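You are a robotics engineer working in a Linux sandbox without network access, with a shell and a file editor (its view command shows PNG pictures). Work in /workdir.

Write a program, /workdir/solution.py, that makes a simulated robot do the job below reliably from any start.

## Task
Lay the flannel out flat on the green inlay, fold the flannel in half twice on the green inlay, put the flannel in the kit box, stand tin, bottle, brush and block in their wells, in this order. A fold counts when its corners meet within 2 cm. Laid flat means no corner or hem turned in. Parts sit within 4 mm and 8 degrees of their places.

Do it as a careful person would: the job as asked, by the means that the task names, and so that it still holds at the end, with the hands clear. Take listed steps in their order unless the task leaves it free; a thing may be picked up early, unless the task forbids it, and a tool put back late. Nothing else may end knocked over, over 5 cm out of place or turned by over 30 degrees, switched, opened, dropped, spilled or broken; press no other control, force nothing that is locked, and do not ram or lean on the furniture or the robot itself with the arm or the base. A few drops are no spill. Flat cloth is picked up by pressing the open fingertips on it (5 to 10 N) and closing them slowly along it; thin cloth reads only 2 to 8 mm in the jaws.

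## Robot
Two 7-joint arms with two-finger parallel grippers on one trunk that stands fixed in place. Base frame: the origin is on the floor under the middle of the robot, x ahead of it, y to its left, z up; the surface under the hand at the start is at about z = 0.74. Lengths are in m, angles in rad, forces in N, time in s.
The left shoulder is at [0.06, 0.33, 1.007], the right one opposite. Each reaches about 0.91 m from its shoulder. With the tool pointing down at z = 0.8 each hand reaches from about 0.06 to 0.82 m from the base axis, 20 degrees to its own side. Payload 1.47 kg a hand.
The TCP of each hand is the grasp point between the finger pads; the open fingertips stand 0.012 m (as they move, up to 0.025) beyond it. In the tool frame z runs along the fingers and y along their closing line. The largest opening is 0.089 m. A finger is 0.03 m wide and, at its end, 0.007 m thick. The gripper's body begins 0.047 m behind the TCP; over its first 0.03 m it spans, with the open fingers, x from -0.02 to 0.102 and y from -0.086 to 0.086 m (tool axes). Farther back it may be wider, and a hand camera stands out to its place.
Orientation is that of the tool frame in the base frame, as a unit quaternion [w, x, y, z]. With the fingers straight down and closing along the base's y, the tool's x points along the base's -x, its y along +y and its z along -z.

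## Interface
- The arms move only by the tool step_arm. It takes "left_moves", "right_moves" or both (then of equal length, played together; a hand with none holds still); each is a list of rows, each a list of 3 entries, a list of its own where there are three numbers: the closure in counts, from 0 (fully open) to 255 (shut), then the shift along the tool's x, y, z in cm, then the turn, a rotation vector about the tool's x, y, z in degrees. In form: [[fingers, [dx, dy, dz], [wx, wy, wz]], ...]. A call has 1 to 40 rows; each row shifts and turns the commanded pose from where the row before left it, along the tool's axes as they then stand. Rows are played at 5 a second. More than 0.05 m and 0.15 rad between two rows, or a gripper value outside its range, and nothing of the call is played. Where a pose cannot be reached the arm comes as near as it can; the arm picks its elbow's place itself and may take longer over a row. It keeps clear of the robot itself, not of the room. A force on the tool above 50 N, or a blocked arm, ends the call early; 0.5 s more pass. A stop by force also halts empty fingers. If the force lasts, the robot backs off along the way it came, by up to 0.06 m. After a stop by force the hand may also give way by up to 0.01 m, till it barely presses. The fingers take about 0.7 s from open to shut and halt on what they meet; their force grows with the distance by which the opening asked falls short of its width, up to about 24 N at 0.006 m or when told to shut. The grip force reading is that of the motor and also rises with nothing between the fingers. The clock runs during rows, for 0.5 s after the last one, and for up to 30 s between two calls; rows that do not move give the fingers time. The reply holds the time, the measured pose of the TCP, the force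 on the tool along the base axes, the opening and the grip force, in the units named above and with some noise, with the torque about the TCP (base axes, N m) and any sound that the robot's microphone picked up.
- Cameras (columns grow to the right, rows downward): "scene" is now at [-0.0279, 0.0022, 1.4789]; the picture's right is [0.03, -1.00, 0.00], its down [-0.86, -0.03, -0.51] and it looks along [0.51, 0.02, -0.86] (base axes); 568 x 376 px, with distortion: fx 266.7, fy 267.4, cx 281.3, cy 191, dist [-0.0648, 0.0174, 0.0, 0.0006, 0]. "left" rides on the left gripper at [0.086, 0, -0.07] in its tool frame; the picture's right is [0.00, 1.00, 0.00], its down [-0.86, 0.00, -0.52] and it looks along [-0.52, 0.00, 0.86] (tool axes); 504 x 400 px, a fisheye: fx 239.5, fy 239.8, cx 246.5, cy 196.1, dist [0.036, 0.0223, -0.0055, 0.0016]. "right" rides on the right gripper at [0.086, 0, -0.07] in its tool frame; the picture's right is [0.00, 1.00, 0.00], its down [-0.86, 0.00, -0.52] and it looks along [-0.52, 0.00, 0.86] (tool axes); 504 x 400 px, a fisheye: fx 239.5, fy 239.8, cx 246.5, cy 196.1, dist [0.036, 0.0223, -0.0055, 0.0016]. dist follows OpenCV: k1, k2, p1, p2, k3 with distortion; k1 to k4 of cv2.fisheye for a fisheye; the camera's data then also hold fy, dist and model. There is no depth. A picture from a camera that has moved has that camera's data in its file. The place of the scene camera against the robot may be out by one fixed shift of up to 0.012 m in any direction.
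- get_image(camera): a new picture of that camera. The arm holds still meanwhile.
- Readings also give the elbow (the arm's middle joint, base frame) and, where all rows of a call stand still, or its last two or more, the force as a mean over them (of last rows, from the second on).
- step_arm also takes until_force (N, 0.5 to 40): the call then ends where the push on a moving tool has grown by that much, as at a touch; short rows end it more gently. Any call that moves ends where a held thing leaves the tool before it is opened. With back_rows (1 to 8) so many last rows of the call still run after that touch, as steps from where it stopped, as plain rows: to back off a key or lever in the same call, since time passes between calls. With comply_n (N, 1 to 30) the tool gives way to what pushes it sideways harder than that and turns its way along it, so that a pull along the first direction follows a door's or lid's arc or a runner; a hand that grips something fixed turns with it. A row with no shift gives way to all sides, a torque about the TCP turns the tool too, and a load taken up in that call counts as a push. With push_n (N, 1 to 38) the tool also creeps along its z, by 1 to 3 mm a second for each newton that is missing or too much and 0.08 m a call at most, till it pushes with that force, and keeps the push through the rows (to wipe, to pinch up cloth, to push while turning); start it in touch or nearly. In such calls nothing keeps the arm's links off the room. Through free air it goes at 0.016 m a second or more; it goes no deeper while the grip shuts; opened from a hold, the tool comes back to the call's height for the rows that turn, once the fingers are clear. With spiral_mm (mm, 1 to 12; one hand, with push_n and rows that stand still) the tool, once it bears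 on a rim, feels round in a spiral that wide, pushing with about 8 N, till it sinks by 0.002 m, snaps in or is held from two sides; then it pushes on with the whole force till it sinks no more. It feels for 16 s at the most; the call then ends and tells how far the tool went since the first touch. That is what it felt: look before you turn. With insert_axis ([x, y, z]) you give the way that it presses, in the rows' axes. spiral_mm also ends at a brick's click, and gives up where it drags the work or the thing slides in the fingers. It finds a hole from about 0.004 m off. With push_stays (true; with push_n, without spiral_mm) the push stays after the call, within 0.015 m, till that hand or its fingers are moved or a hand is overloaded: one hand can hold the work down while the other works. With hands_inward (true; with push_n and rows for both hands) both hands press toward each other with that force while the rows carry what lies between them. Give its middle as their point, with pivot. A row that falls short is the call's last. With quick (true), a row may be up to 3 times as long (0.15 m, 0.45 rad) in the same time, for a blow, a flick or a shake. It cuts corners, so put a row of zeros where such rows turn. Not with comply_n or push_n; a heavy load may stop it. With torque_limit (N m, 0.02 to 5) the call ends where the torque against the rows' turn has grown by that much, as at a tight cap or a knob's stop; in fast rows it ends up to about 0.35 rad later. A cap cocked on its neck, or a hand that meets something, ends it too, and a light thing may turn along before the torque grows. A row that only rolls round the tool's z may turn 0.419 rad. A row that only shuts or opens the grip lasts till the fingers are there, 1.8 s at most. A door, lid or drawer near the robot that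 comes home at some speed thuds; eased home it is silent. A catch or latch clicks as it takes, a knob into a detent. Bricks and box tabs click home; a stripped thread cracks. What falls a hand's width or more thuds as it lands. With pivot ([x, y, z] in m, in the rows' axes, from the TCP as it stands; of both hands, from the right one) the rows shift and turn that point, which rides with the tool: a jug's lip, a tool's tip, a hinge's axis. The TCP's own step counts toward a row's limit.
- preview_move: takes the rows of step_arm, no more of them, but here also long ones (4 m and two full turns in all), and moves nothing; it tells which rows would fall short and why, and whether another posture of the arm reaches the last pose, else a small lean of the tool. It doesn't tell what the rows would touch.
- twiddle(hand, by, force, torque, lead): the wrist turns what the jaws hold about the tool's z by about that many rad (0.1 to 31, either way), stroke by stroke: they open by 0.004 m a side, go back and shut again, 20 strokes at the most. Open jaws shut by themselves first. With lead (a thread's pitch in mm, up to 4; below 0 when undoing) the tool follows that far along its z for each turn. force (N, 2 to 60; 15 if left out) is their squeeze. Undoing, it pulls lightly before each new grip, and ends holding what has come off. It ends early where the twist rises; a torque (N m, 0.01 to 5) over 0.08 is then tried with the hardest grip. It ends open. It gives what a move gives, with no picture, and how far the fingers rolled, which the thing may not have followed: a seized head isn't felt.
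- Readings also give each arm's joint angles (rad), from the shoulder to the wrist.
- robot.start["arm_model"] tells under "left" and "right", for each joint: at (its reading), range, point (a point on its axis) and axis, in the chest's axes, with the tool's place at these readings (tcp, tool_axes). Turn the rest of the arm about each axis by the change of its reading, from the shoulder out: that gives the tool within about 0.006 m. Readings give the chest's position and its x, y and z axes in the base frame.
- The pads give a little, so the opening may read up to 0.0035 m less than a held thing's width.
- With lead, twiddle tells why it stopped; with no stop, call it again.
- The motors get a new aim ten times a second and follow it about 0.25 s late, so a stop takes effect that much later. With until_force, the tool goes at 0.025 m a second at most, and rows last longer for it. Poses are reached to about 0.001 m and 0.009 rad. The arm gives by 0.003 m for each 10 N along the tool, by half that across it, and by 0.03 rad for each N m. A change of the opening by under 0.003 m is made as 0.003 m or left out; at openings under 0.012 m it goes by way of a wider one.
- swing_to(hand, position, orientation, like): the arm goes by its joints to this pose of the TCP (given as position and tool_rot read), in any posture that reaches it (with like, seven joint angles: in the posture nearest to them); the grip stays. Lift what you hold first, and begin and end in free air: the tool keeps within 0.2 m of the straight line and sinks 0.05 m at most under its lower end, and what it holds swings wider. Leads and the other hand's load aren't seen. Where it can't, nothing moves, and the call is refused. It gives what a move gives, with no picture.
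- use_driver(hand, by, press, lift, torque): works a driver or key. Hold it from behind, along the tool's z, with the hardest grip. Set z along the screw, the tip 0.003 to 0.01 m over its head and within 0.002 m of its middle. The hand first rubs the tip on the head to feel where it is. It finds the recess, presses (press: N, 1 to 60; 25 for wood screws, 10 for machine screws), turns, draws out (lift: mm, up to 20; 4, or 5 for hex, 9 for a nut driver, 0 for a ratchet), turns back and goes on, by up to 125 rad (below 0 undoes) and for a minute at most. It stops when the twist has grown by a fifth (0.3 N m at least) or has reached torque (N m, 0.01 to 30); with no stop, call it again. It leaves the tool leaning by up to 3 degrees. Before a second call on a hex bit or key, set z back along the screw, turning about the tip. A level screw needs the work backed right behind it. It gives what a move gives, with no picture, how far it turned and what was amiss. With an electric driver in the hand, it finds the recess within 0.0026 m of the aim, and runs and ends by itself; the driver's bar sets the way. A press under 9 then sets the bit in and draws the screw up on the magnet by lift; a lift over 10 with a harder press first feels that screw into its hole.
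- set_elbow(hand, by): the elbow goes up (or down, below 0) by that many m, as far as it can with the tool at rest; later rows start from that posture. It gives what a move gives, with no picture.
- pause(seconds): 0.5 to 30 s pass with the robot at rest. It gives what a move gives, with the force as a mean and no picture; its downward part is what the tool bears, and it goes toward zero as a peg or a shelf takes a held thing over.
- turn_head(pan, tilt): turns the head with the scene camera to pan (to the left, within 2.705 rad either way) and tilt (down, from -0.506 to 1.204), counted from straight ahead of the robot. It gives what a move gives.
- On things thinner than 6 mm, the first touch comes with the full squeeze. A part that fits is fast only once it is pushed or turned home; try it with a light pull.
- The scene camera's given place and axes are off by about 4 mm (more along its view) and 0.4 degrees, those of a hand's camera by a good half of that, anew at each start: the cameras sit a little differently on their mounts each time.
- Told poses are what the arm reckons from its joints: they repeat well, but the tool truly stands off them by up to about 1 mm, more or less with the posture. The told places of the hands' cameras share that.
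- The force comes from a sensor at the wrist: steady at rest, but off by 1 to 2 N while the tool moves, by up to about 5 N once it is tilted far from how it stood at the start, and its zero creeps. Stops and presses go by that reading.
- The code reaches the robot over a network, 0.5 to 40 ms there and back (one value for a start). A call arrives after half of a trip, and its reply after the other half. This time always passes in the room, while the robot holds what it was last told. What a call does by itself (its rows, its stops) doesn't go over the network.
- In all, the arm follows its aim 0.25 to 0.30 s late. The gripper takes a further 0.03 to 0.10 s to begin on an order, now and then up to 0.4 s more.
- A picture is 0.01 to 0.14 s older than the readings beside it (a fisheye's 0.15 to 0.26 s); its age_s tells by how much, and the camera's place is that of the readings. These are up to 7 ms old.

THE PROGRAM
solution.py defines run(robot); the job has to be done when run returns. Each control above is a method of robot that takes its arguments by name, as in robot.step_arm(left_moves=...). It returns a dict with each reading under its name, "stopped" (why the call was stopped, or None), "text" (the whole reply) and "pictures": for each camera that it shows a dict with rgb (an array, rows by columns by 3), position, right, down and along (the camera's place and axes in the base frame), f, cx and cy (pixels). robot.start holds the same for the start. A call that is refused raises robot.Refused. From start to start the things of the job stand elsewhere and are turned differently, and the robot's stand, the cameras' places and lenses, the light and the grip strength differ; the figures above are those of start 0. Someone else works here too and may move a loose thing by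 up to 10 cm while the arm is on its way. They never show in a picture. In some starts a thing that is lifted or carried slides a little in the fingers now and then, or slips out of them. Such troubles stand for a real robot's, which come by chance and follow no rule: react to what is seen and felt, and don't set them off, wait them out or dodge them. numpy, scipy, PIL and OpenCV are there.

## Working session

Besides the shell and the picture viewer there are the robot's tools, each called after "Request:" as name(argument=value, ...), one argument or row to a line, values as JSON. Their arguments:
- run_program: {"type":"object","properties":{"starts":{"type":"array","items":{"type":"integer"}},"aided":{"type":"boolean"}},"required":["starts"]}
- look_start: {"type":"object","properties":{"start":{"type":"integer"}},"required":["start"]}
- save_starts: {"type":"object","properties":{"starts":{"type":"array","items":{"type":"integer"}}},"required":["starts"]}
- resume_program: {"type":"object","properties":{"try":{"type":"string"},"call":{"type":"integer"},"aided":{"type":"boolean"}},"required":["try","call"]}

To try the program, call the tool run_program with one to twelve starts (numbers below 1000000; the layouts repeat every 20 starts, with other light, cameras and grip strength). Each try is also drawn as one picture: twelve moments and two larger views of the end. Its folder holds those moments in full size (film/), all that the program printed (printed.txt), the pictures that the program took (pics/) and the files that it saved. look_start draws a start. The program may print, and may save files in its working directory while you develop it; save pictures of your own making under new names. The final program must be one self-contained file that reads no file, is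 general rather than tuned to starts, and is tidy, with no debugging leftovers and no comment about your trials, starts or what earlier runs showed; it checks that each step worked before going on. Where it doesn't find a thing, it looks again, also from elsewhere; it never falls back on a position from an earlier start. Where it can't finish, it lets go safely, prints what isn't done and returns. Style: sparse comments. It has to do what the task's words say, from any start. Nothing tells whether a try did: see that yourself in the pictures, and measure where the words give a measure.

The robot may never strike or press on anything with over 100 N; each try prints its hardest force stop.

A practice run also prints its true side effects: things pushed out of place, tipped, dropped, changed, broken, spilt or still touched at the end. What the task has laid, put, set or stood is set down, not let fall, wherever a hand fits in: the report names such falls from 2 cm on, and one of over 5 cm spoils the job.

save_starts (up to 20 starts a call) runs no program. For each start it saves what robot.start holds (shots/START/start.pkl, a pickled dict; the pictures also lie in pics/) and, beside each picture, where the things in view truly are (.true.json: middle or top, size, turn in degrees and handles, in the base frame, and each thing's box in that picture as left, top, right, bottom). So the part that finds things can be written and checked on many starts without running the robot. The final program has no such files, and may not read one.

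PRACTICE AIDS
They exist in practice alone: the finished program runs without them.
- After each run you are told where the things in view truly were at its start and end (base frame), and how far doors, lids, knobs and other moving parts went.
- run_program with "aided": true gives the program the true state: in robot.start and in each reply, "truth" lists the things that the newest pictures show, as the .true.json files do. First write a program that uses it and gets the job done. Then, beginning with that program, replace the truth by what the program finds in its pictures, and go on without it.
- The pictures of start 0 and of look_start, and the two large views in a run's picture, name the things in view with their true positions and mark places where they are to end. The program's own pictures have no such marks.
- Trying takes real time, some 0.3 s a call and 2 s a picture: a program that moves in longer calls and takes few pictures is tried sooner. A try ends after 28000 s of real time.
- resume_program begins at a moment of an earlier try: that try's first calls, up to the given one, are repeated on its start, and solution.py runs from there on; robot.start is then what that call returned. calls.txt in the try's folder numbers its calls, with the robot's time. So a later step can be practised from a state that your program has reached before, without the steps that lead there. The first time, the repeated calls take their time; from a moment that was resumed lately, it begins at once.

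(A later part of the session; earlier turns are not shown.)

Request:
run_program(
  starts=[8,9,10,11,12,13,14,15,16,17,18,19],
  aided=true,
)

```text
start 8: the program ran to its end; ended at 466 s after 218 calls; force stops 0; side effects: none; picture: runs/037_start8/film.png
truly, at the start (base frame, m): flannel middle [0.505, 0.189, 0.755], its own corners [[0.61, 0.185, 0.741], [0.507, 0.177, 0.741], [0.357, 0.114, 0.741], [0.549, 0.271, 0.741]], 30% lying open; green inlay top [0.52, 0.2, 0.74], turned -90.0 degrees; kit box top [0.423, -0.146, 0.746], turned -177.0 degrees; kit box middle [0.425, -0.179, 0.755], turned -177.0 degrees; polish tin middle [0.626, -0.235, 0.763], turned 130.0 degrees; cleaner bottle middle [0.721, -0.258, 0.751], turned -88.0 degrees; round brush middle [0.633, -0.134, 0.773], turned -20.0 degrees; buffing block middle [0.63, -0.048, 0.776], turned 11.0 degrees; small goods board middle [0.644, -0.16, 0.743], turned -88.0 degrees
truly, at the end (base frame, m): flannel middle [0.571, 0.172, 0.748], its own corners [[0.61, 0.398, 0.741], [0.525, 0.151, 0.741], [0.614, -0.045, 0.747], [0.505, 0.154, 0.741]], 34% lying open; green inlay top [0.52, 0.2, 0.74], turned -90.0 degrees; kit box top [0.423, -0.146, 0.746], turned -177.0 degrees; kit box middle [0.425, -0.179, 0.755], turned -177.0 degrees; polish tin middle [0.626, -0.235, 0.763], turned 130.0 degrees; cleaner bottle middle [0.721, -0.258, 0.751], turned -88.0 degrees; round brush middle [0.633, -0.134, 0.773], turned -20.0 degrees; buffing block middle [0.63, -0.048, 0.776], turned 11.0 degrees; small goods board middle [0.644, -0.16, 0.743], turned -88.0 degrees; purple t-shirt middle [0.513, 0.78, 0.772], its own corners (two of the hem, then the upper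 outer ends) [[0.434, 0.775, 0.741], [0.506, 0.784, 0.741], [0.562, 0.681, 0.741], [0.458, 0.856, 0.741]], the middle of its top edge [0.597, 0.757, 0.745], 20% lying open
Not done: time

start 9: the program ran to its end; ended at 539 s after 278 calls; force stops 0; side effects: none; picture: runs/037_start9/film.png
truly, at the start (base frame, m): flannel middle [0.455, 0.167, 0.756], its own corners [[0.557, 0.209, 0.741], [0.467, 0.186, 0.741], [0.318, 0.086, 0.741], [0.462, 0.243, 0.741]], 29% lying open; green inlay top [0.52, 0.2, 0.74], turned -90.0 degrees; kit box top [0.442, -0.126, 0.746], turned -167.0 degrees; kit box middle [0.449, -0.158, 0.755], turned -167.0 degrees; polish tin middle [0.657, -0.292, 0.762], turned 2.0 degrees; cleaner bottle middle [0.714, -0.059, 0.751], turned 91.0 degrees; round brush middle [0.669, -0.108, 0.773], turned -78.0 degrees; buffing block middle [0.64, -0.06, 0.776], turned -90.0 degrees; small goods board middle [0.64, -0.16, 0.743], turned -90.0 degrees
truly, at the end (base frame, m): flannel middle [0.529, 0.197, 0.745], its own corners [[0.487, 0.142, 0.743], [0.604, 0.4, 0.744], [0.363, 0.242, 0.759], [0.487, 0.004, 0.742]], 62% lying open; green inlay top [0.52, 0.2, 0.74], turned -90.0 degrees; kit box top [0.442, -0.126, 0.746], turned -167.0 degrees; kit box middle [0.449, -0.158, 0.755], turned -167.0 degrees; polish tin middle [0.657, -0.292, 0.762], turned 2.0 degrees; cleaner bottle middle [0.714, -0.059, 0.751], turned 91.0 degrees; round brush middle [0.669, -0.108, 0.773], turned -78.0 degrees; buffing block middle [0.64, -0.06, 0.776], turned -90.0 degrees; small goods board middle [0.64, -0.16, 0.743], turned -90.0 degrees; purple t-shirt middle [0.513, 0.78, 0.772], its own corners (two of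 the hem, then the upper outer ends) [[0.434, 0.775, 0.741], [0.506, 0.784, 0.741], [0.562, 0.681, 0.741], [0.458, 0.856, 0.741]], the middle of its top edge [0.597, 0.757, 0.745], 20% lying open
Not done: time

start 10: the program ran to its end; ended at 685 s after 389 calls; force stops 0; side effects: none; picture: runs/037_start10/film.png
truly, at the start (base frame, m): flannel middle [0.427, 0.09, 0.756], its own corners [[0.538, 0.131, 0.741], [0.437, 0.096, 0.74], [0.265, 0.011, 0.741], [0.469, 0.142, 0.741]], 29% lying open; green inlay top [0.52, 0.15, 0.74], turned -90.0 degrees; kit box top [0.39, -0.259, 0.746], turned -88.0 degrees; kit box middle [0.423, -0.258, 0.755], turned -88.0 degrees; polish tin middle [0.683, -0.258, 0.761], turned 31.0 degrees; cleaner bottle middle [0.578, -0.162, 0.767], turned -46.0 degrees; round brush middle [0.651, -0.161, 0.773], turned -169.0 degrees; buffing block middle [0.587, -0.048, 0.752], turned 43.0 degrees; small goods board middle [0.64, -0.21, 0.743], turned -90.0 degrees
truly, at the end (base frame, m): flannel middle [0.387, -0.256, 0.75], its own corners [[0.305, -0.181, 0.754], [0.321, -0.204, 0.748], [0.306, -0.188, 0.747], [0.326, -0.176, 0.758]], 26% lying open; green inlay top [0.52, 0.15, 0.74], turned -90.0 degrees; kit box top [0.39, -0.259, 0.746], turned -88.0 degrees; kit box middle [0.423, -0.258, 0.755], turned -88.0 degrees; polish tin middle [0.684, -0.258, 0.761], turned 31.0 degrees; cleaner bottle middle [0.578, -0.162, 0.767], turned -46.0 degrees; round brush middle [0.651, -0.161, 0.773], turned -169.0 degrees; buffing block middle [0.587, -0.048, 0.752], turned 43.0 degrees; small goods board middle [0.64, -0.21, 0.743], turned -90.0 degrees; purple t-shirt middle [0.513, 0.729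, 0.772], its own corners (two of the hem, then the upper outer ends) [[0.434, 0.725, 0.741], [0.506, 0.733, 0.741], [0.562, 0.631, 0.741], [0.458, 0.806, 0.741]], the middle of its top edge [0.597, 0.707, 0.745], 20% lying open

start 11: the program ran to its end; ended at 676 s after 399 calls; force stops 0; side effects: none; picture: runs/037_start11/film.png
truly, at the start (base frame, m): flannel middle [0.435, 0.065, 0.753], its own corners [[0.536, 0.112, 0.741], [0.43, 0.108, 0.741], [0.288, -0.005, 0.741], [0.454, 0.14, 0.741]], 31% lying open; green inlay top [0.47, 0.15, 0.74], turned -90.0 degrees; kit box top [0.402, -0.179, 0.746], turned 168.0 degrees; kit box middle [0.395, -0.212, 0.755], turned 168.0 degrees; polish tin middle [0.576, -0.28, 0.763], turned 9.0 degrees; cleaner bottle middle [0.656, -0.347, 0.751], turned -87.0 degrees; round brush middle [0.597, -0.185, 0.773], turned -55.0 degrees; buffing block middle [0.577, -0.129, 0.776], turned -87.0 degrees; small goods board middle [0.582, -0.229, 0.743], turned -87.0 degrees
truly, at the end (base frame, m): flannel middle [0.478, 0.084, 0.748], its own corners [[0.394, 0.166, 0.741], [0.427, 0.156, 0.741], [0.404, 0.11, 0.741], [0.372, 0.085, 0.753]], 28% lying open; green inlay top [0.47, 0.15, 0.74], turned -90.0 degrees; kit box top [0.402, -0.179, 0.746], turned 168.0 degrees; kit box middle [0.395, -0.212, 0.755], turned 168.0 degrees; polish tin middle [0.576, -0.28, 0.763], turned 9.0 degrees; cleaner bottle middle [0.656, -0.347, 0.751], turned -87.0 degrees; round brush middle [0.597, -0.185, 0.773], turned -55.0 degrees; buffing block middle [0.577, -0.129, 0.776], turned -87.0 degrees; small goods board middle [0.582, -0.229, 0.743], turned -87.0 degrees; purple t-shirt middle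 [0.463, 0.729, 0.772], its own corners (two of the hem, then the upper outer ends) [[0.384, 0.725, 0.741], [0.456, 0.733, 0.741], [0.512, 0.631, 0.741], [0.408, 0.806, 0.741]], the middle of its top edge [0.547, 0.707, 0.745], 20% lying open
Not done: time

start 12: the program ran to its end; ended at 691 s after 367 calls; force stops 1, the hardest at 71 N; side effects: none; picture: runs/037_start12/film.png
truly, at the start (base frame, m): flannel middle [0.398, 0.149, 0.757], its own corners [[0.516, 0.167, 0.741], [0.432, 0.135, 0.741], [0.255, 0.083, 0.741], [0.426, 0.242, 0.741]], 30% lying open; green inlay top [0.47, 0.15, 0.74], turned -90.0 degrees; kit box top [0.371, -0.123, 0.746], turned 167.0 degrees; kit box middle [0.363, -0.155, 0.755], turned 167.0 degrees; polish tin middle [0.566, -0.096, 0.763], turned -178.0 degrees; cleaner bottle middle [0.658, -0.305, 0.751], turned -89.0 degrees; round brush middle [0.64, -0.157, 0.77], turned 175.0 degrees; buffing block middle [0.519, -0.16, 0.752], turned 164.0 degrees; small goods board middle [0.59, -0.21, 0.743], turned -90.0 degrees
truly, at the end (base frame, m): flannel middle [0.371, -0.123, 0.751], its own corners [[0.303, -0.043, 0.747], [0.319, -0.027, 0.748], [0.309, -0.031, 0.759], [0.342, -0.041, 0.752]], 26% lying open; green inlay top [0.47, 0.15, 0.74], turned -90.0 degrees; kit box top [0.371, -0.123, 0.746], turned 167.0 degrees; kit box middle [0.363, -0.155, 0.755], turned 167.0 degrees; polish tin middle [0.566, -0.096, 0.763], turned -178.0 degrees; cleaner bottle middle [0.658, -0.305, 0.751], turned -89.0 degrees; round brush middle [0.64, -0.157, 0.77], turned 175.0 degrees; buffing block middle [0.519, -0.16, 0.752], turned 164.0 degrees; small goods board middle [0.59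, -0.21, 0.743], turned -90.0 degrees; purple t-shirt middle [0.463, 0.73, 0.772], its own corners (two of the hem, then the upper outer ends) [[0.384, 0.725, 0.741], [0.456, 0.734, 0.741], [0.512, 0.631, 0.741], [0.408, 0.806, 0.741]], the middle of its top edge [0.547, 0.707, 0.745], 20% lying open
Not done: time

start 13: the program ran to its end; ended at 512 s after 290 calls; force stops 0; side effects: none; picture: runs/037_start13/film.png
truly, at the start (base frame, m): flannel middle [0.483, 0.134, 0.757], its own corners [[0.59, 0.177, 0.741], [0.493, 0.136, 0.741], [0.321, 0.068, 0.741], [0.536, 0.181, 0.743]], 28% lying open; green inlay top [0.47, 0.2, 0.74], turned -90.0 degrees; kit box top [0.413, -0.137, 0.746], turned 97.0 degrees; kit box middle [0.38, -0.141, 0.755], turned 97.0 degrees; polish tin middle [0.637, -0.204, 0.763], turned 172.0 degrees; cleaner bottle middle [0.631, -0.034, 0.782], turned -97.0 degrees; round brush middle [0.6, -0.102, 0.773], turned -19.0 degrees; buffing block middle [0.556, -0.313, 0.752], turned 156.0 degrees; small goods board middle [0.615, -0.157, 0.743], turned -97.0 degrees
truly, at the end (base frame, m): flannel middle [0.408, -0.133, 0.75], its own corners [[0.32, -0.065, 0.754], [0.323, -0.073, 0.748], [0.322, -0.073, 0.747], [0.339, -0.062, 0.756]], 26% lying open; green inlay top [0.47, 0.2, 0.74], turned -90.0 degrees; kit box top [0.413, -0.137, 0.746], turned 97.0 degrees; kit box middle [0.38, -0.141, 0.755], turned 97.0 degrees; polish tin middle [0.637, -0.204, 0.763], turned 172.0 degrees; cleaner bottle middle [0.631, -0.034, 0.782], turned -97.0 degrees; round brush middle [0.6, -0.102, 0.773], turned -19.0 degrees; buffing block middle [0.556, -0.313, 0.752], turned 156.0 degrees; small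 goods board middle [0.615, -0.157, 0.743], turned -97.0 degrees; purple t-shirt middle [0.463, 0.78, 0.772], its own corners (two of the hem, then the upper outer ends) [[0.384, 0.775, 0.741], [0.456, 0.784, 0.741], [0.512, 0.681, 0.741], [0.408, 0.856, 0.741]], the middle of its top edge [0.547, 0.757, 0.745], 20% lying open

start 14: the program ran to its end; ended at 578 s after 301 calls; force stops 0; side effects: none; picture: runs/037_start14/film.png
truly, at the start (base frame, m): flannel middle [0.492, 0.226, 0.758], its own corners [[0.626, 0.231, 0.743], [0.5, 0.22, 0.741], [0.358, 0.161, 0.741], [0.535, 0.275, 0.745]], 26% lying open; green inlay top [0.52, 0.2, 0.74], turned -90.0 degrees; kit box top [0.444, -0.111, 0.746], turned 163.0 degrees; kit box middle [0.435, -0.143, 0.755], turned 163.0 degrees; polish tin middle [0.689, -0.223, 0.761], turned 162.0 degrees; cleaner bottle middle [0.636, -0.279, 0.782], turned 87.0 degrees; round brush middle [0.693, -0.114, 0.77], turned 77.0 degrees; buffing block middle [0.616, -0.092, 0.776], turned 37.0 degrees; small goods board middle [0.645, -0.158, 0.743], turned -91.0 degrees
truly, at the end (base frame, m): flannel middle [0.489, 0.234, 0.744], its own corners [[0.612, 0.411, 0.757], [0.596, 0.147, 0.746], [0.37, 0.052, 0.744], [0.324, 0.35, 0.751]], 86% lying open; green inlay top [0.52, 0.2, 0.74], turned -90.0 degrees; kit box top [0.444, -0.111, 0.746], turned 163.0 degrees; kit box middle [0.435, -0.143, 0.755], turned 163.0 degrees; polish tin middle [0.689, -0.223, 0.761], turned 162.0 degrees; cleaner bottle middle [0.636, -0.279, 0.782], turned 87.0 degrees; round brush middle [0.693, -0.114, 0.77], turned 77.0 degrees; buffing block middle [0.616, -0.092, 0.776], turned 37.0 degrees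; small goods board middle [0.645, -0.158, 0.743], turned -91.0 degrees; purple t-shirt middle [0.513, 0.779, 0.772], its own corners (two of the hem, then the upper outer ends) [[0.434, 0.775, 0.741], [0.506, 0.783, 0.741], [0.562, 0.681, 0.741], [0.458, 0.856, 0.741]], the middle of its top edge [0.597, 0.757, 0.745], 20% lying open
Not done: time

start 15: the program ran to its end; ended at 546 s after 310 calls; force stops 0; side effects: none; picture: runs/037_start15/film.png
truly, at the start (base frame, m): flannel middle [0.518, 0.071, 0.756], its own corners [[0.613, 0.136, 0.741], [0.526, 0.082, 0.74], [0.368, -0.017, 0.741], [0.559, 0.121, 0.774]], 27% lying open; green inlay top [0.52, 0.1, 0.74], turned -90.0 degrees; kit box top [0.437, -0.35, 0.746], turned -10.0 degrees; kit box middle [0.443, -0.318, 0.755], turned -10.0 degrees; polish tin middle [0.642, -0.278, 0.763], turned -93.0 degrees; cleaner bottle middle [0.646, -0.397, 0.776], turned 82.0 degrees; round brush middle [0.645, -0.206, 0.773], turned -93.0 degrees; buffing block middle [0.675, -0.127, 0.776], turned -138.0 degrees; small goods board middle [0.644, -0.242, 0.743], turned -93.0 degrees
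truly, at the end (base frame, m): flannel middle [0.54, 0.092, 0.745], its own corners [[0.501, 0.027, 0.741], [0.511, -0.108, 0.757], [0.374, 0.16, 0.741], [0.589, 0.286, 0.748]], 62% lying open; green inlay top [0.52, 0.1, 0.74], turned -90.0 degrees; kit box top [0.437, -0.35, 0.746], turned -10.0 degrees; kit box middle [0.443, -0.318, 0.755], turned -10.0 degrees; polish tin middle [0.642, -0.278, 0.763], turned -93.0 degrees; cleaner bottle middle [0.646, -0.397, 0.776], turned 82.0 degrees; round brush middle [0.645, -0.206, 0.773], turned -93.0 degrees; buffing block middle [0.675, -0.127, 0.776], turned -138.0 degrees; small goods board middle [0.644, -0.242, 0.743], turned -93.0 degrees; purple t-shirt middle [0.513, 0.68, 0.772], its own corners (two of the hem, then the upper outer ends) [[0.434, 0.675, 0.741], [0.506, 0.684, 0.741], [0.562, 0.581, 0.741], [0.458, 0.756, 0.741]], the middle of its top edge [0.597, 0.657, 0.745], 20% lying open
Not done: time

start 16: the program ran to its end; ended at 492 s after 264 calls; force stops 0; side effects: none; picture: runs/037_start16/film.png
truly, at the start (base frame, m): flannel middle [0.481, 0.102, 0.753], its own corners [[0.597, 0.106, 0.741], [0.492, 0.089, 0.74], [0.314, 0.075, 0.741], [0.514, 0.169, 0.741]], 26% lying open; green inlay top [0.57, 0.15, 0.74], turned -90.0 degrees; kit box top [0.467, -0.308, 0.746], turned -17.0 degrees; kit box middle [0.477, -0.276, 0.755], turned -17.0 degrees; polish tin middle [0.676, -0.28, 0.763], turned -107.0 degrees; cleaner bottle middle [0.678, -0.333, 0.782], turned -92.0 degrees; round brush middle [0.683, -0.197, 0.773], turned -92.0 degrees; buffing block middle [0.788, -0.12, 0.752], turned -87.0 degrees; small goods board middle [0.682, -0.233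, 0.743], turned -92.0 degrees
truly, at the end (base frame, m): flannel middle [0.543, 0.164, 0.743], its own corners [[0.368, 0.294, 0.744], [0.41, -0.006, 0.743], [0.713, 0.033, 0.743], [0.64, 0.332, 0.752]], 89% lying open; green inlay top [0.57, 0.15, 0.74], turned -90.0 degrees; kit box top [0.467, -0.308, 0.746], turned -17.0 degrees; kit box middle [0.477, -0.276, 0.755], turned -17.0 degrees; polish tin middle [0.676, -0.28, 0.763], turned -107.0 degrees; cleaner bottle middle [0.678, -0.333, 0.782], turned -92.0 degrees; round brush middle [0.683, -0.197, 0.773], turned -92.0 degrees; buffing block middle [0.788, -0.12, 0.752], turned -87.0 degrees; small goods board middle [0.682, -0.233, 0.743], turned -92.0 degrees; purple t-shirt middle [0.563, 0.73, 0.772], its own corners (two of the hem, then the upper outer ends) [[0.484, 0.725, 0.741], [0.556, 0.734, 0.741], [0.612, 0.631, 0.741], [0.508, 0.806, 0.741]], the middle of its top edge [0.647, 0.707, 0.745], 20% lying open
Not done: time

start 17: the program ran to its end; ended at 505 s after 281 calls; force stops 0; side effects: none; picture: runs/037_start17/film.png
truly, at the start (base frame, m): flannel middle [0.458, 0.144, 0.756], its own corners [[0.544, 0.224, 0.741], [0.467, 0.155, 0.741], [0.346, 0.001, 0.741], [0.444, 0.224, 0.741]], 30% lying open; green inlay top [0.47, 0.15, 0.74], turned -90.0 degrees; kit box top [0.411, -0.145, 0.746], turned 177.0 degrees; kit box middle [0.41, -0.178, 0.755], turned 177.0 degrees; polish tin middle [0.623, -0.252, 0.763], turned -78.0 degrees; cleaner bottle middle [0.567, -0.35, 0.776], turned 133.0 degrees; round brush middle [0.671, -0.147, 0.757], turned 103.0 degrees; buffing block middle [0.594, -0.119, 0.776], turned -78.0 degrees; small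 goods board middle [0.615, -0.216, 0.743], turned -78.0 degrees
truly, at the end (base frame, m): flannel middle [0.409, -0.142, 0.749], its own corners [[0.333, -0.07, 0.759], [0.344, -0.07, 0.76], [0.336, -0.063, 0.747], [0.349, -0.082, 0.752]], 26% lying open; green inlay top [0.47, 0.15, 0.74], turned -90.0 degrees; kit box top [0.411, -0.145, 0.746], turned 177.0 degrees; kit box middle [0.41, -0.178, 0.755], turned 177.0 degrees; polish tin middle [0.623, -0.252, 0.763], turned -78.0 degrees; cleaner bottle middle [0.567, -0.35, 0.776], turned 133.0 degrees; round brush middle [0.671, -0.147, 0.757], turned 103.0 degrees; buffing block middle [0.594, -0.119, 0.776], turned -78.0 degrees; small goods board middle [0.615, -0.216, 0.743], turned -78.0 degrees; purple t-shirt middle [0.463, 0.73, 0.772], its own corners (two of the hem, then the upper outer ends) [[0.384, 0.725, 0.741], [0.456, 0.734, 0.741], [0.512, 0.631, 0.741], [0.408, 0.806, 0.741]], the middle of its top edge [0.547, 0.707, 0.745], 20% lying open

start 18: the program ran to its end; ended at 420 s after 212 calls; force stops 0; side effects: none; picture: runs/037_start18/film.png
truly, at the start (base frame, m): flannel middle [0.451, 0.144, 0.758], its own corners [[0.554, 0.159, 0.741], [0.449, 0.142, 0.741], [0.331, 0.103, 0.766], [0.503, 0.139, 0.782]], 19% lying open; green inlay top [0.47, 0.15, 0.74], turned -90.0 degrees; kit box top [0.354, -0.216, 0.746], turned -81.0 degrees; kit box middle [0.387, -0.211, 0.755], turned -81.0 degrees; polish tin middle [0.59, -0.246, 0.763], turned -90.0 degrees; cleaner bottle middle [0.613, -0.379, 0.751], turned 0.0 degrees; round brush middle [0.604, -0.171, 0.773], turned -18.0 degrees; buffing block middle [0.59, -0.11, 0.776], turned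 -90.0 degrees; small goods board middle [0.59, -0.21, 0.743], turned -90.0 degrees
truly, at the end (base frame, m): flannel middle [0.544, 0.124, 0.746], its own corners [[0.665, 0.287, 0.753], [0.435, 0.251, 0.747], [0.414, -0.04, 0.741], [0.668, 0.02, 0.751]], 71% lying open; green inlay top [0.47, 0.15, 0.74], turned -90.0 degrees; kit box top [0.354, -0.216, 0.746], turned -81.0 degrees; kit box middle [0.387, -0.211, 0.755], turned -81.0 degrees; polish tin middle [0.59, -0.246, 0.763], turned -90.0 degrees; cleaner bottle middle [0.613, -0.379, 0.751], turned 0.0 degrees; round brush middle [0.604, -0.171, 0.773], turned -18.0 degrees; buffing block middle [0.59, -0.11, 0.776], turned -90.0 degrees; small goods board middle [0.59, -0.21, 0.743], turned -90.0 degrees; purple t-shirt middle [0.463, 0.73, 0.772], its own corners (two of the hem, then the upper outer ends) [[0.384, 0.725, 0.741], [0.456, 0.734, 0.741], [0.512, 0.631, 0.741], [0.408, 0.806, 0.741]], the middle of its top edge [0.547, 0.707, 0.745], 20% lying open
Not done: time

start 19: the program ran to its end; ended at 593 s after 346 calls; force stops 0; side effects: none; picture: runs/037_start19/film.png
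truly, at the start (base frame, m): flannel middle [0.483, 0.117, 0.755], its own corners [[0.559, 0.2, 0.741], [0.465, 0.146, 0.741], [0.39, -0.029, 0.741], [0.486, 0.185, 0.741]], 30% lying open; green inlay top [0.52, 0.15, 0.74], turned -90.0 degrees; kit box top [0.414, -0.166, 0.746], turned -85.0 degrees; kit box middle [0.447, -0.163, 0.755], turned -85.0 degrees; polish tin middle [0.64, -0.246, 0.763], turned -90.0 degrees; cleaner bottle middle [0.708, -0.315, 0.751], turned -90.0 degrees; round brush middle [0.63, -0.172, 0.773], turned 149.0 degrees; buffing block middle [0.729, -0.226, 0.752], turned -113.0 degrees; small goods board middle [0.64, -0.21, 0.743], turned -90.0 degrees
truly, at the end (base frame, m): flannel middle [0.504, 0.101, 0.747], its own corners [[0.44, 0.192, 0.746], [0.425, 0.15, 0.756], [0.441, 0.177, 0.745], [0.432, 0.173, 0.749]], 26% lying open; green inlay top [0.52, 0.15, 0.74], turned -90.0 degrees; kit box top [0.414, -0.166, 0.746], turned -85.0 degrees; kit box middle [0.447, -0.163, 0.755], turned -85.0 degrees; polish tin middle [0.64, -0.246, 0.763], turned -90.0 degrees; cleaner bottle middle [0.708, -0.315, 0.751], turned -90.0 degrees; round brush middle [0.63, -0.172, 0.773], turned 149.0 degrees; buffing block middle [0.729, -0.226, 0.752], turned -113.0 degrees; small goods board middle [0.64, -0.21, 0.743], turned -90.0 degrees; purple t-shirt middle [0.513, 0.73, 0.772], its own corners (two of the hem, then the upper outer ends) [[0.434, 0.725, 0.741], [0.506, 0.734, 0.741], [0.562, 0.631, 0.741], [0.458, 0.806, 0.741]], the middle of its top edge [0.597, 0.707, 0.745], 20% lying open
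Not done: time
```

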